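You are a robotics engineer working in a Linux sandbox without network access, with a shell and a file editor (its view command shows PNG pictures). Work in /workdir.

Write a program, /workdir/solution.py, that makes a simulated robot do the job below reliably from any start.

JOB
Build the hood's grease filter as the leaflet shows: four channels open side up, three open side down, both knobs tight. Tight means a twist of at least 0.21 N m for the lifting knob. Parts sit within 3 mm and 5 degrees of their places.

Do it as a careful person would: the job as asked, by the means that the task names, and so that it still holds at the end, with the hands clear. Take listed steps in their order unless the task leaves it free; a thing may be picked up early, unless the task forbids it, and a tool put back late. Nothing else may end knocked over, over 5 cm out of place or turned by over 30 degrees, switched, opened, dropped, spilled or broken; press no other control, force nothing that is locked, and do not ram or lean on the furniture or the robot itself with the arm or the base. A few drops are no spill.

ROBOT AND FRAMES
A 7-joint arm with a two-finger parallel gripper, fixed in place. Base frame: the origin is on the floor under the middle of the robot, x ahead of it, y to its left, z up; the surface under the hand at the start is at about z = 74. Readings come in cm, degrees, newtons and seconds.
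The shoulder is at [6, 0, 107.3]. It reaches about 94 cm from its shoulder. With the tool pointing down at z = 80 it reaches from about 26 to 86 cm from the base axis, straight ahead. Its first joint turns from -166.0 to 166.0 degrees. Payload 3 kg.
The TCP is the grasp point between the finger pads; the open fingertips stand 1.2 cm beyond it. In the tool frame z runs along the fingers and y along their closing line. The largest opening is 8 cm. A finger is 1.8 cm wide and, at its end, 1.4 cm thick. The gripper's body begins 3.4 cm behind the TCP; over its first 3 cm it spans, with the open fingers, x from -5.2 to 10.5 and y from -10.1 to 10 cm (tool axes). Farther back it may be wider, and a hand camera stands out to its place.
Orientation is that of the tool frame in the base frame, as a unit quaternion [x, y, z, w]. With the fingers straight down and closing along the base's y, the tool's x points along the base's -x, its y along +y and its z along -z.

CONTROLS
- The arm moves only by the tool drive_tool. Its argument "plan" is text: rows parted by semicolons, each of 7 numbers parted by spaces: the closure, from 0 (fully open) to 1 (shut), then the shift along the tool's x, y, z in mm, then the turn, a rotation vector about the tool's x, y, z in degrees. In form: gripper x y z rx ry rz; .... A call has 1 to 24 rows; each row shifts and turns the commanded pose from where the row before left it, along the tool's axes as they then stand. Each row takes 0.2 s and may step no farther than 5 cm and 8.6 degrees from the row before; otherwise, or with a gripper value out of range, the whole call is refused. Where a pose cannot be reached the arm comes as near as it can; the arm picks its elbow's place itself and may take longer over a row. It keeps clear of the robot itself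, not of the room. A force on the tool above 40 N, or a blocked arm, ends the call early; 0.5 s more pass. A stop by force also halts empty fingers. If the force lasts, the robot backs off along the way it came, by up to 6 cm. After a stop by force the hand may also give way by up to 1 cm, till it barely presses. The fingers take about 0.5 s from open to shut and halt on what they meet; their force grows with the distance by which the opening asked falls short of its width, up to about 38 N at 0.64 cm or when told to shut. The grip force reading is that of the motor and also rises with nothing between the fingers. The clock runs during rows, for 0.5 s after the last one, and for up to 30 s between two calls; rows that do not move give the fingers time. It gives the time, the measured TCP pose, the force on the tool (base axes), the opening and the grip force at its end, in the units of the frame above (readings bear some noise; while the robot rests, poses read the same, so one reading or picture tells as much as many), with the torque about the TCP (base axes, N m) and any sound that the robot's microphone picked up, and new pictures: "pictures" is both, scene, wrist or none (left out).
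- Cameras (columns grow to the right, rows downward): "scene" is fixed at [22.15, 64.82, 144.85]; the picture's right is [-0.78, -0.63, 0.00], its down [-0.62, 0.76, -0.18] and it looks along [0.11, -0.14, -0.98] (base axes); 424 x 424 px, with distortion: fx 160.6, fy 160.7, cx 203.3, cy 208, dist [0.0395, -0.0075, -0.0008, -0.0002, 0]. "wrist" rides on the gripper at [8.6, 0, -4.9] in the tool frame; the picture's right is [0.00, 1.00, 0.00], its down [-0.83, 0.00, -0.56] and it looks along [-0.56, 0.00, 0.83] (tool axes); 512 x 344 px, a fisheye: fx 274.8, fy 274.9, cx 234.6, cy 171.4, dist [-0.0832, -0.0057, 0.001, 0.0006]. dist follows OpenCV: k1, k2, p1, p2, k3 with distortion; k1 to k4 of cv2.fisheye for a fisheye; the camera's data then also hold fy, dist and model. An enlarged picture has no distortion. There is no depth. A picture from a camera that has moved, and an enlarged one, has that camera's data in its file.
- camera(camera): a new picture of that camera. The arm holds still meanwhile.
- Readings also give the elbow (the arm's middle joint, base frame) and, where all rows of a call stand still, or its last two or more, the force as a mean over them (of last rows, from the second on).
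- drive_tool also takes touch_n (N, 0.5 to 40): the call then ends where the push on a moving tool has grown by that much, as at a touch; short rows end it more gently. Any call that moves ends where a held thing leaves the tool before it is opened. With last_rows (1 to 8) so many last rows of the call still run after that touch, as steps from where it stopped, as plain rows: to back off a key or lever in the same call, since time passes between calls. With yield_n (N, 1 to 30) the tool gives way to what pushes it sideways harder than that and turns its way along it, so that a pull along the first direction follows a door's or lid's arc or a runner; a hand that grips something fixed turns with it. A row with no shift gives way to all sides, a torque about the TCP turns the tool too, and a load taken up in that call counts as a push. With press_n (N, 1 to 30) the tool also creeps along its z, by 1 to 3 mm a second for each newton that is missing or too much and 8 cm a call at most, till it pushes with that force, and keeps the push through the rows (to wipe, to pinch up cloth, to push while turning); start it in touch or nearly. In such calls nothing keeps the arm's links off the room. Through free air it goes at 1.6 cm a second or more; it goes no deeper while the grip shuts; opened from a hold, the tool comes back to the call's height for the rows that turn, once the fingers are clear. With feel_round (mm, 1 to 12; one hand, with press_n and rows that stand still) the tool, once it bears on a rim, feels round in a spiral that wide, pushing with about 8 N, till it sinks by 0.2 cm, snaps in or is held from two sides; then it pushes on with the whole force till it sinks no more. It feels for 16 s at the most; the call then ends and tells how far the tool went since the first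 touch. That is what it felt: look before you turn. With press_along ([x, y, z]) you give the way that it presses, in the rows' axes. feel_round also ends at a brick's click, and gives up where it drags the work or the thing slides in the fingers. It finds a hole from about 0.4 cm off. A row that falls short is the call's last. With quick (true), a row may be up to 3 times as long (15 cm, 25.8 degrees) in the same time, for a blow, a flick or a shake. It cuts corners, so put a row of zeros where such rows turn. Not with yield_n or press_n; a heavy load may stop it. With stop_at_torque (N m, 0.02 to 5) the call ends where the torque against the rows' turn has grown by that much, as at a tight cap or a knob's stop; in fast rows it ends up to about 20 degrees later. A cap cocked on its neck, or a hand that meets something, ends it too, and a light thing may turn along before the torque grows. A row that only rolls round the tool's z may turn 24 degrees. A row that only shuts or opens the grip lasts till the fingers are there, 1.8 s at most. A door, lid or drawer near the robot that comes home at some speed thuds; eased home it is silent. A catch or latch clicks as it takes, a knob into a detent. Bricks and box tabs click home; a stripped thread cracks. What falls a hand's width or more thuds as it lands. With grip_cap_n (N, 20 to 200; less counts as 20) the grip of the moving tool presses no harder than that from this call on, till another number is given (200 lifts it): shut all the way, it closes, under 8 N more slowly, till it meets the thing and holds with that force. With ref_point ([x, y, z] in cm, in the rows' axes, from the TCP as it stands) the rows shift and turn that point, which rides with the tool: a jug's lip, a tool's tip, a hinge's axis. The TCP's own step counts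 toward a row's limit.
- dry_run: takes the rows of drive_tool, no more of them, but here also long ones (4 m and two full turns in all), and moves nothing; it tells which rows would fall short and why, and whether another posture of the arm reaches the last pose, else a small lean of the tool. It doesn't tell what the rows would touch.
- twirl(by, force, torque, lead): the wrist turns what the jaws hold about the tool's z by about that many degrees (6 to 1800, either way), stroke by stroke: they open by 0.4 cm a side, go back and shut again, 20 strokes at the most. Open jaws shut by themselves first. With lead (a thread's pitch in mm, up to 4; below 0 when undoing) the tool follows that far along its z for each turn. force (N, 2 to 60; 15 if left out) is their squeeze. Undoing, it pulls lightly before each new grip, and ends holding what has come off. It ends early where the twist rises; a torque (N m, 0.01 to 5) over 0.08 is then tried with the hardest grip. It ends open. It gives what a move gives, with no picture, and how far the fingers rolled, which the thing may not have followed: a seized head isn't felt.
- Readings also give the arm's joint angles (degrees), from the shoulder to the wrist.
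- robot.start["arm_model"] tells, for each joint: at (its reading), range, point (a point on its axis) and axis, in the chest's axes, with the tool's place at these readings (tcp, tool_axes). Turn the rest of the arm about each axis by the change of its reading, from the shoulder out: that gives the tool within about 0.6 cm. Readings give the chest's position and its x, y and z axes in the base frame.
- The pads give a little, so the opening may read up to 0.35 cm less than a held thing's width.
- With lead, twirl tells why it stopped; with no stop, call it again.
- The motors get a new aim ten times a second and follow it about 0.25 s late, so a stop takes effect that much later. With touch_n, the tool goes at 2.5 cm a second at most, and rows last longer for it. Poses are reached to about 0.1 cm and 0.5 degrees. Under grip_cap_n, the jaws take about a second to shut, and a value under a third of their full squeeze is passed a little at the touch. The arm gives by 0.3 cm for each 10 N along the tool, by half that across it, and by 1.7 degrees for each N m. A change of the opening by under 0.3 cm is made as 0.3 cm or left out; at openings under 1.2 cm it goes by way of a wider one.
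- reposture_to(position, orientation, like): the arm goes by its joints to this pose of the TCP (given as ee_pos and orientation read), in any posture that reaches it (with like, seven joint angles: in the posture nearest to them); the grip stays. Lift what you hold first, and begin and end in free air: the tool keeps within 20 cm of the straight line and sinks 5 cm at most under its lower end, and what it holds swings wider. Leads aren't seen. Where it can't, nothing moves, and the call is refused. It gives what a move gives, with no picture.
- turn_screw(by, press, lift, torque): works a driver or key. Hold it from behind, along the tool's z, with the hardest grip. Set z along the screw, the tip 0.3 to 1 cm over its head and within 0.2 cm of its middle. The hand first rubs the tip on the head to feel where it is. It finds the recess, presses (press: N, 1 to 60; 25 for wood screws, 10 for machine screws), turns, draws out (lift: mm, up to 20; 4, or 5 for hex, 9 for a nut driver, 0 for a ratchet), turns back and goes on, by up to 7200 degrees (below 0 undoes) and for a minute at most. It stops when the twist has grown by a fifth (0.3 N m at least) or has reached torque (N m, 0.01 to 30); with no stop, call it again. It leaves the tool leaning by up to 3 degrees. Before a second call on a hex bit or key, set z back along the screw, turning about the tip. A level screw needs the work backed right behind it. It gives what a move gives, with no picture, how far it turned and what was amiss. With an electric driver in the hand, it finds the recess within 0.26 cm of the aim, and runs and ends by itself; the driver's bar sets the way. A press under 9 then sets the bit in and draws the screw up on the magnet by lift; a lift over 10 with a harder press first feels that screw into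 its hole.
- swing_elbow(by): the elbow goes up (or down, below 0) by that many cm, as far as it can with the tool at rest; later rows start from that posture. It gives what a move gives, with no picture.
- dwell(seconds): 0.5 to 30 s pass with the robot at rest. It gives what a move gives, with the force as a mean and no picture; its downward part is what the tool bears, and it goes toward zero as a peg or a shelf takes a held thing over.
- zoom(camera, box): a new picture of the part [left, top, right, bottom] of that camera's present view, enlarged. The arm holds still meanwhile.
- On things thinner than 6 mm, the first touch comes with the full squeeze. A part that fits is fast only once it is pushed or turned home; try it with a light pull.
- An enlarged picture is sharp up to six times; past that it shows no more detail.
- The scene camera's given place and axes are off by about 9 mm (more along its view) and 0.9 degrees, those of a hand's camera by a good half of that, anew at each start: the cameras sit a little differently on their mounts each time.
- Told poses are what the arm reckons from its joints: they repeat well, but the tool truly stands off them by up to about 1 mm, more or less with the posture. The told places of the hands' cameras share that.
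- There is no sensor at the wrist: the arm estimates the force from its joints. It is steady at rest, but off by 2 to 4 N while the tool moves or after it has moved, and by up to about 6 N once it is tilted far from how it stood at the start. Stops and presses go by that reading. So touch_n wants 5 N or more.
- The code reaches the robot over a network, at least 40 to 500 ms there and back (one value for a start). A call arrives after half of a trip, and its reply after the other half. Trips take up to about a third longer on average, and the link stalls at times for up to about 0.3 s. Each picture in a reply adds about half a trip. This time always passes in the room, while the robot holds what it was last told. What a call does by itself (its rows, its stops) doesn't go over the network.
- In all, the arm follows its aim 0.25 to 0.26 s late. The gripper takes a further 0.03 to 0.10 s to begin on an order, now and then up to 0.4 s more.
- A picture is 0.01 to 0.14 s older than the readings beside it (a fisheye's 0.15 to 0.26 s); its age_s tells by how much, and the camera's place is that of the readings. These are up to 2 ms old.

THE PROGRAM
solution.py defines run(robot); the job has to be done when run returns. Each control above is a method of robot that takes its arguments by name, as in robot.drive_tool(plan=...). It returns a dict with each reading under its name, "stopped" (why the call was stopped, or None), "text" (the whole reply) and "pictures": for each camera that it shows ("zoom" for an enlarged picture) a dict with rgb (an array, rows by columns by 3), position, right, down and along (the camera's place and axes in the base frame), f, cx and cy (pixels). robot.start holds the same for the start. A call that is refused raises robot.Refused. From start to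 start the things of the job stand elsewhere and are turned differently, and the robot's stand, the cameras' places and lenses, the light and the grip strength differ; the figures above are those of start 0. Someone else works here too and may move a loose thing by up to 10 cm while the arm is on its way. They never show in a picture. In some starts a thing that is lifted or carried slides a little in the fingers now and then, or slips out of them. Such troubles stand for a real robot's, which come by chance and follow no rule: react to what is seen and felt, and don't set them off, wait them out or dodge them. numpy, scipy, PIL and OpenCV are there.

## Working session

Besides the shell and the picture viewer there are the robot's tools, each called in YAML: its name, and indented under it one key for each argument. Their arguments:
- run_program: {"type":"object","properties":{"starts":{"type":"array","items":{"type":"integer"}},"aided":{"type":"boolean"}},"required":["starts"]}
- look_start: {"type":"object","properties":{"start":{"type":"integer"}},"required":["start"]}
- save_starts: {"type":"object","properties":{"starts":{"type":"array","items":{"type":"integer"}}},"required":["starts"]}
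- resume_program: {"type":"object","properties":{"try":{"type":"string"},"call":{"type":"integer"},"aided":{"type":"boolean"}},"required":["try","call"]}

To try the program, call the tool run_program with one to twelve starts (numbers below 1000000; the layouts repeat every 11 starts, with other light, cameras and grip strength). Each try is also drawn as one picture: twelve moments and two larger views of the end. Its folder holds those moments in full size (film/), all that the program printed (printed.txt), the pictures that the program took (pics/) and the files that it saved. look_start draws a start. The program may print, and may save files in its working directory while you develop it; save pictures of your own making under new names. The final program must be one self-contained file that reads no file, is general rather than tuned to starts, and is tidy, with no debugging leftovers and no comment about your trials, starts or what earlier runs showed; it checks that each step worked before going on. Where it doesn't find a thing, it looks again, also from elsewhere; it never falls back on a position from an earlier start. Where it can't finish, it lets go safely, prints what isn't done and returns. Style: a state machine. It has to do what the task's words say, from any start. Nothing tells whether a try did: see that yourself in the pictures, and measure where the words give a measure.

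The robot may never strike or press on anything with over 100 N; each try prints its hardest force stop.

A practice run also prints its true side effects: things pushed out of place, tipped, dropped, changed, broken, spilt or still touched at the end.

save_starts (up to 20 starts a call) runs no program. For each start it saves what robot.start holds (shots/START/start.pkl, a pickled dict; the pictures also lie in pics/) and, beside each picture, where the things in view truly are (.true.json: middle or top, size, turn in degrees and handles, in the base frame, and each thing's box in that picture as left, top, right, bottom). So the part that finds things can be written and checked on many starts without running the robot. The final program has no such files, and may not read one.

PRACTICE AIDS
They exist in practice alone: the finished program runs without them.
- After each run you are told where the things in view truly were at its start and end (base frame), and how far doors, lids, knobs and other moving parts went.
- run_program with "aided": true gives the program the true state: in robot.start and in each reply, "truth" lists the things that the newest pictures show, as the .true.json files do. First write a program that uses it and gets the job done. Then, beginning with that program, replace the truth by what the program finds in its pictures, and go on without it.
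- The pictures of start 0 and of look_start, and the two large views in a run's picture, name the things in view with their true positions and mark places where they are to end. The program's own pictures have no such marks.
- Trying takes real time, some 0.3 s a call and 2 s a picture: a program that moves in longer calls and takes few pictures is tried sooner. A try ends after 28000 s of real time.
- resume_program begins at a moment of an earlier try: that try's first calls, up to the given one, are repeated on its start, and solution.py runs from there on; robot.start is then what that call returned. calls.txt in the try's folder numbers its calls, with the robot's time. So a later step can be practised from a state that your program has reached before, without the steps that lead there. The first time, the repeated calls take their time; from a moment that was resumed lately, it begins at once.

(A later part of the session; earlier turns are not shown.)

```bash
cd /workdir && cat src/c_vision.py src/d_finding.py
```

```text
# ---------------------------------------------------------------- seeing

def finger_boxes(gap):
    return [box(-x, x, s * (gap / 2 + inner), s * (gap / 2 + outer), top, bottom) for s in (-1, 1)
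            for x, inner, outer, top, bottom in ((0.9, 0, 1.45, -0.4, 1.2), (1.1, 0, 2.1, -1.3, -0.4),
                                                 (1.3, 0, 2.7, -2.1, -1.3), (1.5, 0, 2.8, -3.4, -2.1))]


def sampled(image, pixels):
    """Values of an image at pixel positions held in an array of any shape."""
    flat = pixels.reshape(-1, 2).astype(np.float32)
    padded = np.resize(flat, (-(-max(len(flat), 1) // 1024), 1024, 2))
    values = cv2.remap(image, padded, None, cv2.INTER_LINEAR)
    return values.reshape(-1, *image.shape[2:])[:len(flat)].reshape(*pixels.shape[:-1], *image.shape[2:])


def tool_pose(reply):
    return pose_of(reply['ee_pos'], Rotation.from_quat(reply['orientation']).as_matrix())


class Eye:
    """The hand camera's pose on the tool: as told at first, then as calibrated."""

    def __init__(self, reply):
        picture = reply['pictures']['wrist']
        axes = np.c_[picture['right'], picture['down'], picture['along']]
        self.told = inverse(tool_pose(reply)) @ pose_of(picture['position'], Rotation.from_matrix(axes).as_matrix())
        self.mount = self.told


class View:
    """One picture of the hand camera."""

    def __init__(self, eye, reply):
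        picture = reply['pictures']['wrist']
        self.eye, self.gap, self.tool = eye, reply['finger_gap'], tool_pose(reply)
        self.focal, self.centre = np.array([picture['f'], picture['fy']]), np.array([picture['cx'], picture['cy']])
        self.bend = picture['dist']
        self.rgb = cv2.GaussianBlur(picture['rgb'].astype(np.float32), None, 0.7)
        self.slopes = {}
        self.clear = self.clear_pixels()

    @property
    def camera(self):
        return self.tool @ self.eye.mount

    def pixels(self, points, camera=None):
        camera = self.camera if camera is None else camera
        local = (points - camera[:3, 3]) @ camera[:3, :3]
        radius = np.hypot(local[..., 0], local[..., 1]) + 1e-9
        angle = np.minimum(np.arctan2(radius, local[..., 2]), 1.5)
        bent = angle * np.polyval([*self.bend[::-1], 1], angle * angle)
        return local[..., :2] * (bent / radius)[..., None] * self.focal + self.centre

    def cover(self, mask, points):
        """Blanks what a convex body with these points hides."""
        cv2.fillConvexPoly(mask, cv2.convexHull(self.pixels(points).astype(np.int32)), 0)

    def hide(self, thing):
        """Leaves out of account what the thing covers."""
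        mask = np.ones_like(self.clear)
        self.cover(mask, moved(thing.pose, thing.shape.cloud))
        self.clear = self.clear * cv2.erode(mask, np.ones((11, 11)))

    def clear_pixels(self):
        """1 where the picture shows the room, 0 on the hand and outside the lens's circle."""
        mask = np.zeros(self.rgb.shape[:2], np.uint8)
        cv2.circle(mask, self.centre.astype(int), int(0.97 * self.focal[0]), 1, -1)
        palm = [box(-3, 2.2, y, y + 2, -4.4, -3.4) for y in range(-10, 10, 2)]
        for low, high in finger_boxes(self.gap) + palm:
            self.cover(mask, moved(self.tool, list(itertools.product(*zip(low, high)))))
        mask[[0, -1]] = mask[:, [0, -1]] = 0
        return cv2.erode(mask, np.ones((7, 7))).astype(np.float32)

    def slope(self, colour):
        """Gradient of an image in which things of that colour are bright."""
        if colour not in self.slopes:
            red, green, blue = cv2.split(self.rgb)
            image = {'metal': blue - 0.44 * red, 'paper': blue,
                     'red': 0.6 * (red - 1.25 * green), 'black': -60 * np.log(red + 20)}[colour]
            self.slopes[colour] = cv2.merge([cv2.Sobel(image, -1, 1, 0, scale=1 / 8),
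                                             cv2.Sobel(image, -1, 0, 1, scale=1 / 8)])
            if colour == 'red':
                reds = ((red - green) / (red + green + 20) > 0.28).astype(np.float32)
                self.slopes[colour] *= cv2.morphologyEx(reds, cv2.MORPH_GRADIENT, np.ones((7, 7)))[..., None]
        return self.slopes[colour]

    def edges(self, thing, others=()):
        """The thing's edge samples that this view can show, with their pixels, outward normals and pixels per cm."""
        shape, eye = thing.shape, self.camera[:3, 3]
        points, tangents, outward = np.split(shape.edges, 3, axis=1)
        world = moved(thing.pose, points)
        pixels = self.pixels(world)
        keep = sampled(self.clear, pixels) > 0.99
        own_eye = moved(inverse(thing.pose), eye)
        keep[keep] = ~blocked(own_eye, (points + 0.03 * outward * shape.outline)[keep], shape.boxes, shape.outline)
        for other in others:
            back = inverse(other.pose)
            keep[keep] = ~blocked(moved(back, eye), moved(back, world[keep]), other.shape.boxes)
        points, pixels = points[keep], pixels[keep]
        along = self.pixels(moved(thing.pose, points + 0.01 * tangents[keep])) - pixels
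        normals = along[:, ::-1] * [1, -1] / (np.linalg.norm(along, axis=1, keepdims=True) + 1e-12)
        scale = 100 * ((self.pixels(moved(thing.pose, points + 0.01 * outward[keep])) - pixels) * normals).sum(axis=1)
        return shape.edges[keep], pixels, normals * np.sign(scale)[:, None], np.abs(scale)

    def agreement(self, colour, pixels, normals):
        """From -1 to 1: how well the picture shows an edge with these normals at these pixels."""
        slope = sampled(self.slope(colour), pixels)
        size = np.linalg.norm(slope, axis=-1)
        cosine = -(slope * normals).sum(axis=-1) / (size + 1e-6)
        return cosine ** 3 * size / (size + 1.5) * sampled(self.clear, pixels)

    def matches(self, thing, others, reach):
        """Edge samples with the pixels, within reach (cm) across the edge, at which the picture shows them."""
        samples, pixels, normals, scale = self.edges(thing, others)
        steps = np.linspace(-1, 1, 25)
        offsets = np.clip(reach * scale, 2.5, 20)[:, None] * steps
        tries = pixels[:, None] + normals[:, None] * offsets[..., None]
        slope = sampled(self.slope(thing.shape.colour), tries)
        rise = -(slope * normals[:, None]).sum(axis=2)
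        peak = (rise >= np.roll(rise, 1, 1)) & (rise > np.roll(rise, -1, 1)) & (np.abs(steps) < 1)
        peak &= (rise > np.maximum(1.5, 0.8 * np.linalg.norm(slope, axis=2))) & (sampled(self.clear, tries) > 0.99)
        rows = np.flatnonzero(peak.any(axis=1))
        best = (peak * np.sqrt(np.abs(rise)) * np.exp(-steps ** 2)).argmax(axis=1)[rows]
        before, top, after = (rise[rows, best + k] for k in (-1, 0, 1))
        fraction = 0.5 * (before - after) / (before - 2 * top + after - 1e-9)
        found = tries[rows, best] + (tries[rows, best + 1] - tries[rows, best]) * fraction[:, None]
        return samples[rows, :3], found, normals[rows], top / (top + 3)


def evidence(thing, views, others=()):
    """The edge samples in sight, and how well (0 to 1) the pictures show each."""
    samples, values = [], []
    for view in views:
        rows, pixels, normals, scale = view.edges(thing, others)
        offsets = np.outer(np.maximum(1, 0.13 * scale), np.linspace(-1, 1, 5))
        tries = pixels[:, None] + normals[:, None] * offsets[..., None]
        samples.append(rows)
        values.append(np.maximum(view.agreement(thing.shape.colour, tries, normals[:, None]).max(axis=1), 0))
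    return np.concatenate(samples), np.concatenate(values)


def support(thing, views, others=()):
    """How well (0 to 1) the views show the thing where it is thought to be; a missing side counts much."""
    samples, values = evidence(thing, views, others)
    if len(values) < 15:
        return 0.0
    side = np.round(np.arctan2(samples[:, 7], samples[:, 6]) / (np.pi / 2)) % 4
    weakest = min((values[side == k].mean() for k in range(4) if (side == k).sum() > 5), default=0)
    return 0.7 * values.mean() + 0.3 * weakest


def slide(thing, views, others, along, across, twist, step):
    """The thing, put where on a grid of level shifts and turns its edges agree best with the views."""
    shifts = np.array(list(itertools.product(span(-along, along, step), span(-across, across, step), [0])))
    twists = span(-twist, twist, np.degrees(2.5 * step / thing.shape.size[0]))
    score = -1e-3 * np.linalg.norm(shifts, axis=1) - 1e-4 * np.abs(twists)[:, None]
    for view in views:
        samples, _, normals, _ = view.edges(thing, others)
        every = len(samples) // 160 + 1
        for row, degrees in zip(score, twists):
            world = moved(thing.pose, moved(level(0, 0, 0, degrees), samples[::every, :3]) + shifts[:, None])
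            row += every * view.agreement(thing.shape.colour, view.pixels(world), normals[::every]).sum(axis=1)
    i, j = np.unravel_index(score.argmax(), score.shape)
    return Thing(thing.shape, thing.pose @ level(*shifts[j], twists[i]))


LYING = (3, 3, 0, 0, 0, 10)


def refine(thing, views, others=(), loose=LYING, reaches=(0.6, 0.3, 0.15, 0.1), eye_loose=(0,) * 6, guides=None):
    """Fits the thing's pose, and with eye_loose also the camera's offset, to the edges in the views.

    loose holds the expected errors of the six numbers of a nudge. guides are the poses at which each view
    seems to show the thing at first.
    """
    eye, spread = views[0].eye, np.r_[loose, eye_loose].astype(float)
    free, state, first_mount = np.flatnonzero(spread), np.zeros(12), eye.mount

    def misses(x):
        pose, mount = thing.pose @ nudge(x[:6]), first_mount @ nudge(x[6:])
        return np.concatenate([((view.pixels(moved(pose, points), view.tool @ mount) - pixels) * normals).sum(axis=1)
                               for view, (points, pixels, normals, _) in zip(views, pairs)])

    for reach in reaches:
        poses, guides = guides or [thing.pose @ nudge(state[:6])] * len(views), None
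        pairs = [view.matches(Thing(thing.shape, pose), others, reach) for view, pose in zip(views, poses)]
        trust = np.concatenate([pair[3] for pair in pairs])
        for leniency in (60, 20, 6, 4):
            miss = misses(state)
            jacobian = np.array([(misses(state + 1e-3 * np.eye(12)[k]) - miss) / 1e-3 for k in free]).T
            weight = 0.3 * trust / (1 + (miss / max(0.6, leniency * reach)) ** 2)
            normal = jacobian.T @ (jacobian * weight[:, None]) + np.diag(spread[free] ** -2)
            state[free] -= np.linalg.solve(normal, jacobian.T @ (weight * miss) + state[free] / spread[free] ** 2)
        eye.mount = first_mount @ nudge(state[6:])
    return Thing(thing.shape, thing.pose @ nudge(state[:6]))

# ---------------------------------------------------------------- finding things on the table

def bar_contrasts(length, width, y=0.0):
    """Pairs of patches (x, y, length, width), the first on a bar and the second beside it."""
    pairs = [((x, y, length / 3, 0.7 * width), (x, y + s * (width / 2 + 0.75), length / 3, 0.9))
             for x in (-length / 3, 0, length / 3) for s in (-1, 1)]
    return pairs + 2 * [((s * (length / 2 - 1.0), y, 1.5, 0.7 * width), (s * (length / 2 + 1.0), y, 1.5, 0.7 * width))
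                        for s in (-1, 1)]


FRAME_PATTERN = bar_contrasts(26.0, 5.4, 9.6) + bar_contrasts(26.0, 5.4, -9.6)
LEAFLET_PATTERN = ([((x, 1.5, 8, 2.4), (x, -1.2, 8, 1.5)) for x in (-16, -8, 0, 8, 16)]
                   + [((x, 12, 12, 12), (x, -1.2, 8, 1.5)) for x in (-12, 0, 12)]
                   + [((s * 19, 1.5, 3, 2.4), (s * 24.5, 0.9, 3, 1.5)) for s in (-1, 1)])
KNOB_PATTERN = [((0, 0, 2.1, 2.1), (*(3.0 * direction(a))[:2], 1.5, 1.5)) for a in range(0, 360, 45)]


class Map:
    """The views put together as one picture from straight above."""
    CELL, SIZE, RANGE = 0.3, 500, 102

    def __init__(self, views, centre, height, hiding=()):
        self.centre = np.array([centre[0], centre[1], TABLE])
        steps = (np.arange(self.SIZE) - self.SIZE / 2) * self.CELL
        points = self.centre + np.dstack([*np.meshgrid(steps, steps), np.full((self.SIZE,) * 2, height)])
        total, weights = 1e-9 * np.array([160.0, 130.0, 92.0]), 1e-9
        for view in views:
            mask, pixels = view.clear.copy(), view.pixels(points)
            for thing in hiding:
                view.cover(mask, moved(thing.pose, thing.shape.bulk))
            weight = sampled(mask, pixels) * (50 / np.linalg.norm(points - view.camera[:3, 3], axis=2)) ** 12
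            total, weights = total + sampled(view.rgb, pixels) * weight[..., None], weights + weight[..., None]
        red, green, blue = cv2.split((total / weights).astype(np.float32))
        self.images = {'metal': blue / (red + 10), 'paper': np.maximum(blue - 0.6 * red, 0) / 200,
                       'red': 0.4 * (red - green) / (red + 20), 'black': -0.2 * np.log(red + 20)}

    def find(self, colour, pattern, angles, count):
        """The level poses at which the pattern of contrasts is met best."""
        middle, found = self.SIZE / 2, []
        for angle in angles:
            image = cv2.warpAffine(self.images[colour], cv2.getRotationMatrix2D((middle, middle), float(angle), 1),
                                   (self.SIZE,) * 2, borderMode=cv2.BORDER_REPLICATE)
            means = {size: cv2.blur(image, tuple(2 * int(s / self.CELL / 2) + 1 for s in size))
                     for size in {patch[2:] for pair in pattern for patch in pair}}
            score = 0
            for pair in pattern:
                on, off = (np.roll(means[p[2:]], (-round(p[1] / self.CELL), -round(p[0] / self.CELL)), (0, 1))
                           for p in pair)
                score = score + (on - off) / (np.abs(on - off) + 0.08) / len(pattern)
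            for row, column in np.argwhere((score == cv2.dilate(score, np.ones((9, 9)))) & (score > 0.15)):
                offset = moved(level(0, 0, 0, angle), self.CELL * np.array([column - middle, row - middle, 0]))
                if np.linalg.norm((self.centre + offset)[:2]) < self.RANGE:
                    found.append((score[row, column], level(*(self.centre + offset), angle)))
        poses = []
        for _, pose in sorted(found, key=lambda entry: -entry[0]):
            if all(np.linalg.norm((pose - other)[:3, 3]) > 3.5 for other in poses):
                poses.append(pose)
            if len(poses) == count:
                break
        return poses


def nearest(views, place, count):
    """The views that show that place from nearest by."""
    showing = [view for view in views if sampled(view.clear, view.pixels(place + span(-6, 6, 6)[:, None] * [1, 1, 0])).any()]
    return sorted(showing, key=lambda view: np.linalg.norm(view.camera[:3, 3] - place))[:count]


def judged(thing, views, others=()):
    return Thing(thing.shape, thing.pose, support(thing, views, others) - thing.shape.least)


def surest(things):
    return max(things, key=lambda thing: thing.margin)


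def best_fit(guess, views, others, along, across, twist):
    """The best fit of a thing that lies flat, within those distances and that turn from the guess."""
    step = max(0.06, 1.5 * np.linalg.norm(views[0].camera[:3, 3] - guess.place) / views[0].focal[0])
    band, guesses = np.clip(2 * step, 0.3, across), [guess]
    if twist:
        guesses = [slide(Thing(guess.shape, guess.pose @ level(0, y, 0, 0)), views, others, 0, band, twist, step)
                   for y in span(band - across, across - band, 2 * band)]
    guesses = [slide(guess, views, others, along, step if twist else across, 0, step) for guess in guesses]
    fits = [refine(guess, views, others, (3, 3, 0, 0, 0, 3 * twist), (2 * step, step, 0.1)) for guess in guesses]
    return surest(judged(fit, views, others) for fit in fits)


def lookalikes(part):
    """The part, and what it is easily mistaken for."""
    others = {TROUGH: [(CAP, 0)], CAP: [(TROUGH, 0)], RAIL: [(RAIL, 180)],
              COMB: [(TOPPLED, 0), (TOPPLED, 180)], TOPPLED: [(COMB, 0), (TOPPLED, 180)]}.get(part.shape, [])
    return [part] + [Thing(shape, part.pose @ level(0, 0, 0, turn)) for shape, turn in others]


def identify(part, views, others, along, across, twist, loyalty=0.0):
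    """best_fit for the part, or for one of its lookalikes if that fits better by more than loyalty."""
    fits = [best_fit(guess, views, others, along, across, twist * (part.shape is not KNOB)) for guess in lookalikes(part)]
    return max(fits, key=lambda fit: fit.margin + loyalty * (fit.shape is part.shape))


def in_fingers(part, view):
    """The held part as the view shows it. That it has sunk or tipped in the fingers has to show clearly."""
    if part.shape is KNOB:
        return refine(part, [view], loose=(0, 0, 0.5, 0, 0, 0), reaches=(0.4, 0.2, 0.1))
    firm, shifted = (refine(slide(Thing(part.shape, raised(part.pose, z)), [view], (), 1.2, 0, 0, 0.1), [view],
                            loose=(0.5, 0.05, sink, 0.2, tip, 0.4), reaches=(0.4, 0.2, 0.1))
                     for z, sink, tip in ((0, 0.1, 0.05), (-0.2, 0.5, 4.0)))
    return shifted if support(shifted, [view]) > support(firm, [view]) + 0.15 else firm


def seeming(frame, view):
    """The frame as one view of a badly known camera seems to show it."""
    guesses = [slide(Thing(frame.shape, raised(frame.pose, z)), [view], (), 3, 3, 4, 0.25) for z in (-1.5, 0, 1.5)]
    return surest(judged(refine(guess, [view], loose=(1,) * 6, reaches=(0.5, 0.25)), [view]) for guess in guesses)


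def find_frame(views, guess):
    """The frame, roughly, turned as nearly like the guess as it can be; None if the views don't show it."""
    yaw = heading(guess.pose[:, 0])
    for pose in Map(views, guess.place, 2.0).find('metal', FRAME_PATTERN, yaw + np.arange(-90, 90, 4), 20):
        for view in nearest(views, pose[:3, 3], 2):
            frame = seeming(Thing(guess.shape, pose), view)
            if frame.margin > 0:
                return Thing(frame.shape, level(*frame.place[:2], TABLE, heading(frame.pose[:, 0])))
    return None


def find_leaflet(views, frame):
    behind = heading(frame.place) - 90
    poses = Map(views, frame.place, 0.0).find('paper', LEAFLET_PATTERN, span(behind - 70, behind + 70, 3), 3)
    fits = [best_fit(Thing(LEAFLET, pose), views, [frame], 3, 1.5, 3) for pose in poses]
    return surest(fits) if any(fit.margin > 0 for fit in fits) else None


def overlap(first, second):
    """Share of the first thing's footprint that lies in the second's."""
    local = moved(inverse(second.pose) @ first.pose, first.shape.cloud)
    low, high = second.shape.boxes[:, 0].min(axis=0), second.shape.boxes[:, 1].max(axis=0)
    return ((local > low - 0.2) & (local < high + 0.2))[:, :2].all(axis=1).mean()


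def find_parts(views, fixed):
    """The parts that lie loose on the table beside the fixed things, best seen first."""
    plan, fits, parts = Map(views, fixed[0].place, 1.3, fixed), [], []
    for shape, pattern, count, along in ((CAP, bar_contrasts(19.1, 4.0), 16, 2.4), (RAIL, bar_contrasts(25.4, 3.6), 14, 1.2),
                                         (COMB, bar_contrasts(25.4, 1.8), 4, 6.0), (KNOB, KNOB_PATTERN, 6, 1.2)):
        for pose in plan.find(shape.colour, pattern, [0] if shape is KNOB else range(0, 180, 3), count):
            near = nearest(views, pose[:3, 3], 3)
            if near and all(overlap(Thing(shape, pose), other) < 0.5 for other in fixed):
                fits.append(identify(Thing(shape, pose), near, fixed, along, 0.9, 4))
    for part in sorted(fits, key=lambda fit: -fit.margin):
        if part.margin > 0 and all(overlap(part, other) < 0.3 for other in parts):
            parts.append(part)
    return parts


def calibrate(frame, views):
    """Fits the camera's mount and the frame together to those of the views that show it; None if they disagree."""
    seen = {view: seeming(frame, view) for view in views}
    views = [view for view in views if seen[view].margin > 0]
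    if len(views) < 6:
        return None
    guides = [seen[view].pose for view in views]
    frame = refine(frame, views, reaches=(0.3, 0.3, 0.15, 0.1), eye_loose=(1,) * 6, guides=guides)
    return frame if all(support(frame, [view]) > 0.55 for view in views) else None


# ---------------------------------------------------------------- finding a part that has fallen, however it lies

def distance_to(points, things):
    """Distance of each point from the nearest of the things, or from the table."""
    return np.min([points[:, 2] - TABLE] + [box_distance(moved(inverse(thing.pose), points), thing.shape.boxes)
                                            for thing in things], axis=0)


def bar_poses(guess, views, others, count):
    """The likeliest poses of a long part near a level guess, judged by its long edges alone."""
    stations, steps = span(-7, 7, 2), np.array([0.15, 0.3])
    cells = np.stack(np.meshgrid(np.arange(-120, 120), np.arange(-15, 45), indexing='ij'), axis=-1) * steps
    shown = []
    for x in stations:
        points = moved(guess.pose, np.c_[np.full(cells[..., 0].size, x), cells.reshape(-1, 2)])
        agreements = []
        for view in views:
            pixels = view.pixels(points)
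            along = view.pixels(points + 0.01 * guess.pose[:3, 0]) - pixels
            normals = along[:, ::-1] * [1, -1] / np.linalg.norm(along, axis=1, keepdims=True)
            agreements.append(view.agreement(guess.shape.colour, pixels, normals))
        free = distance_to(points, others) > 0.4
        shown.append({side: (free * np.maximum(side * np.array(agreements), 0).sum(axis=0))
                      .reshape(cells.shape[:2]).astype(np.float32) for side in (-1, 1)})
    found, (rows, columns) = [], np.indices((120, 24))
    for roll in range(-60, 61, 12):
        edges = [(np.sign(y), np.round(moved(nudge([0, 0, 0, roll, 0, 0]), [0, y, z])[1:] / steps).astype(int))
                 for y, z in guess.shape.lines]
        planes = [cv2.dilate(sum(np.roll(plane[side], -shift, (0, 1)) for side, shift in edges), np.ones((2, 2)))
                  for plane in shown]
        for slopes in itertools.product(span(-0.7, 0.7, 0.025), span(-0.4, 0.4, 0.05)):
            starts = np.round(np.outer(stations, slopes) / steps).astype(int) + [60, 15]
            score = sum(plane[i:i + 120, j:j + 24] for plane, (i, j) in zip(planes, starts))
            found.append((score.max(), *cells[60:, 15:][np.unravel_index(score.argmax(), score.shape)], *slopes, roll))
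    poses = []
    for _, y, z, sideways, upward, roll in sorted(found, reverse=True):
        pose = guess.pose @ pointing([0, y, z], [1, sideways, upward], roll)
        corners = [(x, y, z) for x in (-7, 7) for y, z in guess.shape.lines]
        if all(np.abs(moved(pose, corners) - moved(other, corners)).max() > 0.9 for other in poses):
            poses.append(pose)
        if len(poses) == count:
            break
    return poses


def dark_spots(guess, views, size, count):
    """The points near a level guess at which the views agree best in showing a dark spot of that radius."""
    (x, y, _), step = guess.shape.size / 2 + 8, min(0.3, size / 2)
    cells = np.stack(np.meshgrid(span(-x, x, step), span(-y, y, step), span(0.8, 7.4, 1.5 * step)), axis=-1)
    points, score = moved(guess.pose, cells), 0
    for view in views:
        reach = size * view.focal[0] / np.linalg.norm(view.camera[:3, 3] - guess.place - 3 * UP)
        light = cv2.GaussianBlur(np.log(view.rgb[..., 0] + 20), None, reach / 3)
        around = np.sort([np.roll(light, np.round(1.8 * reach * direction(a)[:2]).astype(int), (0, 1))
                          for a in range(0, 360, 30)], axis=0)[2]
        score = score + sampled(np.sqrt(np.maximum(around - light, 0)) * view.clear, view.pixels(points))
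    peaks = (score == maximum_filter(score, 7)) & (score > 0.3 * score.max())
    return points[peaks][np.argsort(-score[peaks])[:count]]


def stray_guesses(last, views, others):
    """Lists of guesses for a part that has come down near its last known pose, the more telling list first."""
    guess = Thing(last.shape, level(*last.place[:2], TABLE, heading(last.pose[:, 0])))
    if last.shape is KNOB:
        yield [Thing(KNOB, level(*spot - z * UP, 0)) for spot in dark_spots(guess, views, 1.44, 10) for z in (0.3, 1.2)]
        return
    if last.shape is RAIL:
        holes = [spot for spot in dark_spots(guess, views, 0.37, 20) if distance_to(spot[None], others)[0] > 0.45]
        yield [Thing(RAIL, pointing((left + right) / 2, right - left, roll) @ level(0, -0.7, -0.9, 0))
               for left, middle, right in itertools.permutations(holes, 3) for roll in range(-30, 31, 10)
               if abs(np.linalg.norm(right - left) - 20) < 0.5 and np.linalg.norm(left + right - 2 * middle) < 1]
    yield [last] + [slide(bar, views, others, 8, 0, 0, 0.15) for pose in bar_poses(guess, views, others, 8)
                    for bar in lookalikes(Thing(last.shape, pose))]


def lies_flat(part):
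    x, y, _ = part.shape.size / 2
    return np.abs(moved(part.pose, list(itertools.product((-x, x), (-y, y), [0])))[:, 2] - TABLE).max() < 0.45


def find_stray(last, views, others):
    """A part that has come down somewhere near its last known pose, or None."""
    tilt, along = (3, 0) if last.shape is KNOB else (20, 1.5)
    for guesses in stray_guesses(last, views, others):
        fits = [refine(guess, views, others, (1, 1, 1, tilt, tilt, 5), (0.5, 0.3, 0.15)) for guess in guesses]
        fits = [judged(slide(fit, views, others, along, 0, 0, 0.05), views, others) for fit in fits
                if np.quantile(distance_to(moved(fit.pose, fit.shape.crest), others), 0.3) > 0.5]
        log('stray', *[f'{f.shape.name[-5:]}{f.margin:.2f}' for f in sorted(fits, key=lambda f: -f.margin)[:5]]) #D
        if any(fit.margin > -0.1 for fit in fits):
            return max(fits, key=lambda fit: fit.margin + 0.05 * (fit.shape is last.shape) + 0.12 * lies_flat(fit))
    return None
```

```bash
cd /workdir && cat src/e_planning.py src/f_arm.py
```

```text
# ---------------------------------------------------------------- where the arm can go

FLIP = nudge([0, 0, 0, 180, 0, 0])
SHOULDER = np.array([6.0, 0.0, 107.3])
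UPPER_ARM, FOREARM, WRIST_OFFSET, HAND_LENGTH = 32.66, 39.28, 8.8, 20.7
PALM = [box(-2.1, 2.1, -9.8, 9.8, -6, -3.4), box(-2.1, 2.1, -10.4, 10.4, -6, -4.0), box(-5.5, 0, -1.8, 1.8, -6, -4.4),
        box(-3.5, 3.5, -10.6, 10.6, -12, -5.1), box(3.5, 10.9, -2.6, 2.6, -10, -4.8), box(-7, 7, -7, 7, -28, -7)]
CRUISE = TABLE + 10.0
STROKE = 130


def upright(x, y, z, yaw):
    return level(x, y, z, yaw) @ FLIP


def cruising(tool):
    """The pose, brought up to the height at which the hand travels."""
    return raised(tool, max(0, CRUISE - tool[2, 3]))


def azimuth(place):
    return heading(place[:2] - SHOULDER[:2])


def radius(place):
    return np.linalg.norm(place[:2] - SHOULDER[:2])


def stance(tool):
    """x, y, z, the wrist's twist from the arm's plane (45 to 405 degrees), and the lean about the tool's x and y."""
    axis = np.cross(-UP, tool[:3, 2])
    lean = axis * np.degrees(np.arccos(np.clip(-tool[2, 2], -1, 1))) / (np.linalg.norm(axis) + 1e-12)
    straight = turned(-lean) @ tool[:3, :3]
    twist = (heading(straight[:, 0]) - azimuth(tool[:3, 3]) - 45) % 360 + 45
    return np.r_[tool[:3, 3], twist, (lean @ straight)[:2]]


def tool_at(numbers):
    return upright(*numbers[:3], numbers[3] + azimuth(numbers[:2])) @ nudge([0, 0, 0, *numbers[4:], 0])


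def lookout(degrees, distance=36):
    """A pose high up and near the robot, at that azimuth."""
    return tool_at(np.r_[SHOULDER[:2] + distance * direction(np.clip(degrees, -95, 95))[:2], TABLE + 29, 180, 0, 0])


def wrist_of(tool):
    """The top of the hand and the wrist's centre, with the elbow up."""
    top = moved(tool, [0, 0, -HAND_LENGTH])
    inward = SHOULDER - top - tool[:3, 2] * ((SHOULDER - top) @ tool[:3, 2])
    return top, top + WRIST_OFFSET * inward / np.linalg.norm(inward)


def spare_reach(tool):
    """By how much (cm) the pose lies within the arm's reach and its wrist's turn."""
    twist = stance(tool)[3]
    return min(UPPER_ARM + FOREARM - 0.7 - np.linalg.norm(wrist_of(tool)[1] - SHOULDER),
               radius(tool[:3, 3]) - 28, (twist - 82) / 5, (368 - twist) / 5)


class Room:
    """The things that the hand, what it holds and the forearm have to clear from above."""

    def __init__(self, things):
        self.points = np.vstack([np.empty((0, 3))] + [moved(thing.pose, thing.shape.tops) for thing in things])
        self.berths = np.array([thing.shape.berth for thing in things for _ in thing.shape.tops])
        self.tall = self.points[self.points[:, 2] > TABLE + 9]

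    def clearance(self, tool, gap, held=None):
        """Least room (cm, 3 at most) beyond the things' berths. held is a thing posed in the tool's frame."""
        boxes = np.array(finger_boxes(gap) + PALM)
        lowest = moved(tool, [0, 0, 0])[2] + np.minimum(*(boxes * tool[2, :3]).swapaxes(0, 1)).sum(axis=1).min()
        if lowest < TABLE + 0.1:
            return lowest - TABLE - 0.1
        near = (self.points[:, 2] > lowest - 5) & (np.abs(self.points - tool[:3, 3])[:, :2].max(axis=1) < 28)
        points, berths = moved(inverse(tool), self.points[near]), self.berths[near]
        boxes[:, 0, 2] = -30
        room = (box_distance(points, boxes) - berths).min(initial=3)
        if held:
            room = min(room, self.gap_to(Thing(held.shape, tool @ held.pose)))
        top, wrist = wrist_of(tool)
        way = SHOULDER + 30 * UP - wrist
        links = np.array([(top + wrist) / 2, wrist, *(wrist + way * k / np.linalg.norm(way) for k in (6, 12, 18))])
        return (np.linalg.norm(self.tall[:, None] - links, axis=2) - 10).min(initial=room)

    def gap_to(self, part):
        """Least room beside and under a part."""
        x, y, _ = part.shape.size / 2
        return (box_distance(moved(inverse(part.pose), self.points), box(-x, x, -y, y, 0, 30)[None]) - self.berths).min()

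    def ease(self, tool, gap):
        """Least of the spare reach and the clearance."""
        reach = spare_reach(tool)
        return min(reach, self.clearance(tool, gap)) if reach > 0 else reach

    def route(self, start, goal, gap, held=None):
        """Tool poses from start to goal, round the leaflet if need be; None if there is no clear way."""
        ends = stance(start), stance(goal)
        need = min(1.5, *(self.clearance(tool, gap, held) - 0.15 for tool in (start, goal)))
        for pulls in sorted(itertools.product((0, 7, 14, 24, 36), repeat=2), key=sum):
            for veer in (0, 40, -40) if any(pulls) else (0,):
                vias = [end - np.r_[pull * direction(azimuth(end) + s * veer), 0, 0, 0]
                        for end, pull, s in zip(ends, pulls, (1, -1))]
                for via in vias:
                    via[2] = max(via[2], min(CRUISE, max(ends[0][2], ends[1][2])))
                poses = [tool_at(numbers) for numbers in waypoints([ends[0], *vias, ends[1]])]
                if all(wrist_reaches(tool) and self.clearance(tool, gap, held) >= need for tool in poses):
                    return poses
        return None


def wrist_reaches(tool):
    return np.linalg.norm(wrist_of(tool)[1] - SHOULDER) < UPPER_ARM + FOREARM - 0.4


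def waypoints(stances):
    """Stances a short step apart along the given ones, kept away from the robot's base."""
    nearest_allowed = min(33, radius(stances[0]), radius(stances[-1]))
    for first, second in itertools.pairwise(stances):
        change = second - first
        count = max(np.linalg.norm(change[:3]) / 3.5, np.abs(change[3:]).max() / 7)
        for share in span(0, 1, 1 / max(count, 1e-9))[1:] if count > 1e-6 else ():
            numbers = first + share * change
            numbers[:3] += max(0, nearest_allowed - radius(numbers)) * direction(azimuth(numbers))
            yield numbers


# ---------------------------------------------------------------- how each part is taken and where it goes

@dataclass(frozen=True)
class Handling:
    """How the fingers deal with a part."""
    width: float  # what the opening reads while they hold it
    gap: float  # the opening with which they come and go
    height: float  # of the TCP over the part's underside
    across: tuple  # places of the TCP across the part
    mark: float  # the feature along the part that the camera has to see; 0 for none
    entry: float  # height over the table from which it is let into its seat
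    sights: tuple  # shifts of the tool (x, y) from over the seat, where the camera sees the frame beside the part
    spots: tuple  # places (along, height) on which a fingertip can press to draw it over the table


HANDLING = {
    TROUGH: Handling(0.18, 1.25, 1.6, (-1.94, 1.94), 9.55, 4.7, ((5, 0),), ((0, 0.12), (-6, 0.12), (6, 0.12))),
    CAP: Handling(3.96, 4.8, 1.6, (0,), 9.55, 4.7, ((5, 0),), ((0, 1.6), (-6, 1.6), (6, 1.6))),
    COMB: Handling(1.3, 2.3, 1.4, (0,), 0, 4.7, ((9, 2), (9, -2)),
                   ((0, 0.5), (-6, 0.5), (6, 0.5), (-11, 1.62), (11, 1.62))),
    TOPPLED: Handling(1.52, 2.6, 1.4, (0.56,), 0, 4.7, (), ((0, 1.4), (-6, 1.4), (6, 1.4))),
    RAIL: Handling(3.57, 4.4, 1.35, (0,), 9.6, 7.0, ((5, 4.5), (5, -4.5)), ((0, 0.9), (-5, 0.9), (5, 0.9))),
    KNOB: Handling(2.89, 3.9, 1.7, (0,), 0, 7.0, ((0, 3), (0, -3)), ((0, 1.8),))}

STEPS = [[Thing(TROUGH, level(x, 0, 0.3, 90)) for x in (-9, 9, -3, 3)],
         [Thing(COMB, level(0, y, 1.9, 0)) for y in (-6, 6)],
         [Thing(CAP, level(x, 0, 2.4, 90)) for x in (0, -6, 6)],
         [Thing(RAIL, level(0, y, 4.1, yaw)) for y, yaw in ((-10.1, 180), (10.1, 0))],
         [Thing(KNOB, level(0, y, 5.0, 0)) for y in (-10.8, 10.8)]]


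def kind_of(part):
    return COMB if part.shape is TOPPLED else part.shape


def alike(shape):
    """The turns about its upright that leave the part as it is."""
    return {RAIL: (0,), KNOB: range(0, 360, 30)}.get(shape, (0, 180))


def offset(part, seat):
    """How far the ends of a part lie from where they would in the seat with that pose."""
    ends = np.outer([-0.5, 0.5], [part.shape.size[0] * (part.shape is not KNOB), 0, 0])
    return min(np.linalg.norm(moved(part.pose, ends) - moved(seat @ level(0, 0, 0, turn), ends), axis=1).max()
               for turn in alike(part.shape))


def grips(shape, eye):
    """The tool's poses in a part's frame, best first: near its middle, with its mark under the camera."""
    how = HANDLING[shape]
    places = how.mark - eye.mount[0, 3] + np.array([1.0, 0.4, 1.6]) if how.mark else [-3.0 * (shape is COMB)]
    return [level(0, 0, 0, yaw) @ upright(along, across, how.height, 0)
            for along in places for across in how.across for yaw in ((0, 180) if shape is RAIL else (0,))]


def presses(part, room):
    """The best poses of the shut fingers on the part; they lean for more reach, or to keep off a neighbour."""
    corners = np.array(list(itertools.product((-0.9, 0.9), (-1.45, 1.45), [1.2])))
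    own, options = Room([part]), []
    leans = [(0, 0), *itertools.product((8, 16, 24, 32, 40, 48), (0, 50, -50))]
    for (lean, side), (along, height), twist in itertools.product(leans, HANDLING[part.shape].spots, range(90, 361, 15)):
        spot = moved(part.pose, [along, 0, height])
        tool = nudge([0, 0, 0, *lean * direction(azimuth(spot) - 90 + side)]) @ upright(0, 0, 0, twist + azimuth(spot))
        tips = moved(tool, corners)
        tool[:3, 3] = spot - tips[tips[:, 2] < tips[:, 2].min() + 0.1].mean(axis=0)
        if (spare_reach(cruising(tool)) > 0 and spare_reach(tool) > 0.5 and own.clearance(raised(tool, 0.3), 0) > 0
                and (ease := room.ease(tool, 0)) > 0.2):
            options.append(((lean + abs(along)) / 10 + (abs(side) + abs(twist - 200)) / 200 - min(ease, 2), tool))
    return [tool for _, tool in sorted(options, key=lambda option: option[0])[:20]]


def tippings(part, room):
    """Poses of the shut fingers on a comb that lies on its side, leaning so as to bear on the rim of its underside."""
    tools = [part.pose @ nudge([along, -0.25, height, 18, 0, 0]) @ upright(0, 0, 1.2, yaw)
             for along, height in HANDLING[TOPPLED].spots for yaw in range(0, 360, 90)]
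    return [tool for tool in tools if spare_reach(cruising(tool)) > 0 and room.ease(tool, 0) > 0.2]


def rescue_grips(shape):
    """(cost, grip, roll, opening) for many grips on a part. The tool comes rolled by that much from square."""
    how = HANDLING[shape]
    holds = [(across, how.width, how.gap) for across in how.across] + [(0, 3.96, 4.8)] * (shape is TROUGH)
    places = {KNOB: (0,), COMB: (-3, 3), TOPPLED: (-3, 3)}.get(shape, (0, -2.5, 2.5, -5, 5))
    yaws, angles = alike(KNOB if shape is KNOB else CAP), (0, 12, -12, 24, -24)
    for (across, width, gap), along, yaw, lift, roll, pitch in itertools.product(holds, places, yaws, (0, 0.35),
                                                                                 angles, angles):
        sines = np.abs(np.sin(np.radians([roll, pitch])))
        tips = how.height - 1.2 + lift + 0.9 * sines[1]
        if tips + width / 2 * sines[0] < shape.size[2] - 0.35:
            grip = upright(along, across, tips, yaw) @ nudge([0, 0, 0, 0, pitch, 0]) @ level(0, 0, -1.2, 0)
            cost = abs(along) / 5 + 2 * lift + abs(roll) / 15 + abs(pitch) / 25
            yield cost, grip, roll, gap + 0.2 + 2.4 * sines[0]


def backed_off(tool):
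    """The pose from which the tool comes in along its own axis."""
    return tool @ level(0, 0, -max(4, (tool[2, 3] - CRUISE) / tool[2, 2]), 0)


def best_rescue(part, room, tried):
    """The grip, the tool's pose and the opening for taking a part however it lies, away from the places tried."""
    options = []
    for cost, grip, roll, gap in rescue_grips(part.shape):
        tool = part.pose @ grip @ level(0, 0, 1.2, 0) @ nudge([0, 0, 0, roll, 0, 0]) @ level(0, 0, -1.2, 0)
        _, _, _, twist, *lean = stance(tool)
        if np.hypot(*lean) < 35 and spare_reach(backed_off(tool)) > 0 and (ease := room.ease(tool, gap)) > -0.3:
            cost += np.hypot(*lean) / 40 + abs(twist - 220) / 200 - 5 * min(ease, 0.4)
            cost += sum(np.linalg.norm(tool[:3, 3] - place) < 1.5 for place in tried)
            options.append((cost, grip, tool, gap))
    return min(options, key=lambda option: option[0])[1:] if options else None


@dataclass
class Plan:
    """A part, turned by spin, the grip on it, and its seat, turned by turn; no seat if it is only put down."""
    part: Thing
    spin: float
    grip: np.ndarray
    seat: Thing = None
    turn: float = 0


class Bench:
    """What is known of the things on the table, and the plans that follow from it."""

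    def __init__(self, eye):
        self.eye, self.frame, self.leaflet, self.outline = eye, None, None, None
        self.loose, self.filled, self.blanks = [], [], []

    def fill(self, seat):
        self.filled.append(seat)
        self.frame = Thing(assembled(self.filled), self.frame.pose)

    def things(self, but=None):
        return [thing for thing in (self.frame, self.leaflet, *self.loose) if thing and thing is not but]

    def trust(self, part):
        """The part's margin, less something for each time that a close look found nothing at its place."""
        return part.margin - 0.15 * sum(np.linalg.norm(part.place - blank) < 2.5 for blank in self.blanks)

    def wanted(self, shape):
        """The surest loose parts of that shape, as many as there are empty seats for them."""
        count = sum(seat.shape is shape and seat not in self.filled for step in STEPS for seat in step)
        parts = [part for part in self.loose if kind_of(part) is shape and self.trust(part) > 0]
        return sorted(parts, key=self.trust, reverse=True)[:count]

    def open_seats(self):
        """The empty seats of the leaflet's first unfinished step."""
        return next((seats for step in STEPS if (seats := [seat for seat in step if seat not in self.filled])), [])

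    def widen(self):
        """Notes that the table reaches at least as far as the things that stand on it."""
        parts = [part for shape in HANDLING for part in self.wanted(shape)]
        points = [moved(thing.pose, thing.shape.cloud)[:, :2] for thing in (self.frame, self.leaflet, *parts)]
        self.outline = cv2.convexHull(np.vstack(points + ([] if self.outline is None else [self.outline])
                                                ).astype(np.float32))[:, 0]

    def on_table(self, part):
        ends = moved(part.pose, np.outer([-0.3, 0.3], [part.shape.size[0], 0, 0]))
        return all(cv2.pointPolygonTest(self.outline, tuple(end[:2]), True) > -1 for end in ends)

    def seatings(self):
        """For each grip on the part that is due: (cost, grip, seat, turn) of its best way into a seat, if any."""
        seats, room, options = self.open_seats(), Room([Thing(FRAME, self.frame.pose), self.leaflet]), []
        for grip in grips(seats[0].shape, self.eye):
            ways = []
            for (rank, seat), turn in itertools.product(enumerate(seats), alike(seats[0].shape)):
                tool = self.frame.pose @ seat.pose @ level(0, 0, 0, turn) @ grip
                if (ease := room.ease(tool, HANDLING[seat.shape].gap)) > 0:
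                    ways.append((rank + abs(stance(tool)[3] - 220) / 200 - min(ease, 0.5), grip, seat, turn))
            options += [min(ways, key=lambda way: way[0])] if ways else []
        return options

    def plans(self, part, room, seatings, least=0.0):
        """(cost, plan) for each way of taking the part as it lies with at least that much room to spare."""
        for (rank, (cost, grip, seat, turn)), spin in itertools.product(enumerate(seatings), alike(part.shape)):
            tool = part.pose @ level(0, 0, 0, spin) @ grip
            if (ease := room.ease(tool, HANDLING[part.shape].gap)) > least:
                cost += rank / 50 + abs(stance(tool)[3] - 220) / 200 - 4 * min(ease, 0.6)
                yield cost, Plan(part, spin, grip, seat, turn)

    def due_parts(self):
        return self.wanted(self.open_seats()[0].shape)

    def best_plan(self):
        """The best way to seat one of the parts that are due, else to lift one so as to lay it down better."""
        shape = self.open_seats()[0].shape
        parts = [part for part in self.due_parts() if part.shape is shape]
        for seatings in (self.seatings(), [(0, grip, None, 0) for grip in grips(shape, self.eye)]):
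            options = [option for part in parts for option in self.plans(part, Room(self.things(part)), seatings)]
            if options:
                return min(options, key=lambda option: option[0])[1]
        return None

    def slides(self, part, room):
        """The free ways of the part over the table, shortest first, each as a list of shifts."""
        least = min(0.2, room.gap_to(part) - 0.05)
        ways, seen = [[(0, 0)]], {(0, 0)}
        for way in ways:
            for dx, dy in ((1, 0), (0, 1), (-1, 0), (0, -1), (1, 1), (-1, 1), (-1, -1), (1, -1)):
                cell = (way[-1][0] + dx, way[-1][1] + dy)
                if cell not in seen and len(way) < 14:
                    seen.add(cell)
                    shifts = [level(1.7 * x, 1.7 * y, 0, 0) for x, y in way[1:] + [cell]]
                    after = Thing(part.shape, shifts[-1] @ part.pose)
                    if self.on_table(after) and room.gap_to(after) > least:
                        ways.append(way + [cell])
                        yield shifts

    def best_draw(self, part):
        """A pose in which to press on the part and the shifts that bring it to where it can be taken, or None.

        A comb that lies on its side is only drawn a little towards its underside, which tips it upright.
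        """
        room = Room(self.things(part))
        if part.shape is TOPPLED and (tools := tippings(part, room)):
            return tools[0], [pose_of(-way * part.pose[:3, 1]) for way in span(0.1, 1.4, 0.1)]
        tools, seatings = presses(part, room), self.seatings()
        for obstacles in (room, Room([self.frame, self.leaflet])) if tools else ():
            for shifts in self.slides(part, obstacles):
                if any(self.plans(Thing(part.shape, shifts[-1] @ part.pose), obstacles, seatings, 0.9)):
                    for tool in tools:
                        if all(obstacles.ease(shift @ tool, 0) > 0.1 for shift in shifts[::-1]):
                            return tool, shifts
        return None

    def stroke_start(self, place):
        """The pose of the tool, at that place, from which the wrist has most room for a stroke."""
        room = Room([self.leaflet, *self.loose])

        def worth(start):
            tools = [tool_at(np.r_[place, twist, 0, 0]) for twist in span(start - STROKE, start, 13)]
            return min(1.0, *(room.ease(tool, 4.5) for tool in tools)) - abs(start - 290) / 500

        return tool_at(np.r_[place, max(range(220, 361, 10), key=worth), 0, 0])

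    def parking(self, held, gap, near):
        """The nearest free place on the table for the held part from which it can be taken well, or None."""
        room, seatings = Room(self.things()), self.seatings()
        grid = itertools.product(*(span(low, high, 3) for low, high in zip(self.outline.min(0), self.outline.max(0))))
        for x, y in sorted(grid, key=lambda place: np.linalg.norm(place - near[:2])):
            for yaw in range(0, 360, 30):
                part = Thing(held.shape, level(x, y, TABLE, yaw))
                if not self.on_table(part) or np.abs(moved(inverse(self.frame.pose), part.place)[:2]).max() < 13:
                    continue
                if (room.gap_to(part) > 1.5 and room.ease(part.pose @ inverse(held.pose), gap) > 0.8
                        and any(self.plans(part, room, seatings, 0.8))):
                    return part
        return None

# ---------------------------------------------------------------- driving the arm

TORQUE = 0.3
LOOKOUT_JOINTS = (-31, 0, 155, 0, 55, 0)


class Arm:
    """Moves the tool through poses given in the base frame, and keeps track of what the motors aim at."""

    def __init__(self, robot):
        self.robot, self.eye, self.opening = robot, Eye(robot.start), 8.0
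        self.note(robot.start)
        self.aim = self.tool

    def note(self, reply):
        self.reply, self.tool, self.gap = reply, tool_pose(reply), reply['finger_gap']
        return reply

    def drive(self, rows, opening=None, look=False, **options):
        """Runs rows of shifts (mm) and turns along the tool's axes; returns False if they were stopped."""
        self.opening = self.opening if opening is None else opening
        for first in range(0, len(rows), 24):
            if look and first + 24 >= len(rows):
                options['pictures'] = 'wrist'
            plan = '; '.join(' '.join(f'{value:.3f}' for value in (1 - self.opening / 8, *row))
                             for row in rows[first:first + 24])
            if self.note(self.robot.drive_tool(plan=plan, **options))['stopped']:
                self.aim = self.tool
                return False
        return True

    def arrive(self, pose):
        """Takes the pose for the motors' aim, unless the tool has fallen short of it."""
        shift, turn = self.miss(pose)
        self.aim = self.tool if np.linalg.norm(shift) > 0.3 or np.linalg.norm(turn) > 1.5 else pose

    def follow(self, poses, opening=None, step=4.5, rest=3, **options):
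        """Drives through the poses; returns False if the move was stopped."""
        rows, last = [], self.aim
        for pose in poses:
            shift, turn = pose[:3, 3] - last[:3, 3], turn_of(inverse(last) @ pose)
            count = int(max(1, np.ceil(np.linalg.norm(shift) / step), np.ceil(np.linalg.norm(turn) / 8)))
            rows += [[*(10 * shift / count @ last[:3, :3] @ turned(turn * k / count)), *(turn / count)]
                     for k in range(count)]
            last = pose
        if done := self.drive(rows + [[0] * 6] * rest, opening, **options):
            self.arrive(last)
        return done

    def roll(self, by, step=23, **options):
        """Turns the tool about its own axis; returns False if the turn was stopped."""
        goal, count = self.aim @ level(0, 0, 0, by), int(abs(by) / step) + 1
        if done := self.drive([[0, 0, 0, 0, 0, by / count]] * count, **options):
            self.arrive(goal)
        return done

    def go(self, pose, **options):
        """Drives straight to the pose, and corrects the reckoned aim a little by where the tool arrives."""
        arrived = self.follow([pose], **options)
        self.aim = self.beside(self.aim, 0.3, *self.miss(self.aim))
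        return arrived

    def miss(self, pose):
        return self.tool[:3, 3] - pose[:3, 3], turn_of(self.tool @ inverse(pose))

    @staticmethod
    def beside(pose, share, shift, turn):
        return pose_of(pose[:3, 3] + share * shift, turned(share * turn) @ pose[:3, :3])

    def settle(self, pose, within, length=0):
        """Works the tool onto the pose, in small steps, until a part of that length would lie right at both ends."""
        self.go(pose)
        for _ in range(8):
            ends = [[-length / 2, 0, 0], [length / 2, 0, 0]]
            if np.linalg.norm((moved(self.tool, ends) - moved(pose, ends))[:, :2], axis=1).max() < within:
                break
            self.follow([self.beside(self.aim, -0.6, *self.miss(pose))], rest=2)
        self.aim = pose

    def lower(self, by, step=0.4, look=False):
        """Goes straight down until the tool touches something; returns whether it did."""
        start = self.aim
        touched = not self.go(raised(start, -by), touch_n=7, step=step, look=look)
        if touched and np.linalg.norm(self.miss(start)[0][:2]) < 0.3:
            self.aim = raised(start, self.tool[2, 3] - start[2, 3])
        return touched

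    def feel(self):
        """Feels round, bearing lightly on a rim, until what the fingers hold sinks in."""
        self.follow([], press_n=8, feel_round=3)
        self.aim = self.tool

    def grip(self, opening):
        self.follow([], opening=opening, rest=4)

    def twirl(self, by, squeeze):
        """Screws on what stands between the fingers; returns why that ended early, or an empty text."""
        reply = self.note(self.robot.twirl(by=by, lead=1, force=squeeze, torque=TORQUE))
        self.aim, self.opening = self.tool, self.gap
        log('twirl', reply['fingers rolled'], reply['strokes'], reply['stopped'], reply['moment'], self.tool[:3, 3], reply['time_s']) #D
        return reply['stopped'] or ''

    def look(self):
        if 'wrist' not in self.reply['pictures']:
            self.follow([], rest=1, look=True)
        return View(self.eye, self.reply)

    def twisted(self):
        """Whether the elbow has drifted to one side, which takes the first joint towards its stop."""
        return abs(self.reply['joint angles'][2]) > 35

    def cramped(self, pose):
        """Whether the tool has fallen short of the pose, or the first joint is near its stop."""
        shift, turn = self.miss(pose)
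        return np.linalg.norm(shift) > 1 or np.linalg.norm(turn) > 4 or abs(self.reply['joint angles'][0]) > 150

    def untwist(self, pose):
        """Goes to a lookout pose by the joints, with the elbow straight up; returns whether there was such a way."""
        try:
            self.note(self.robot.reposture_to(position=list(pose[:3, 3]), like=[azimuth(pose[:3, 3]), *LOOKOUT_JOINTS],
                                              orientation=list(Rotation.from_matrix(pose[:3, :3]).as_quat())))
        except self.robot.Refused:
            return False
        self.arrive(pose)
        return True
```

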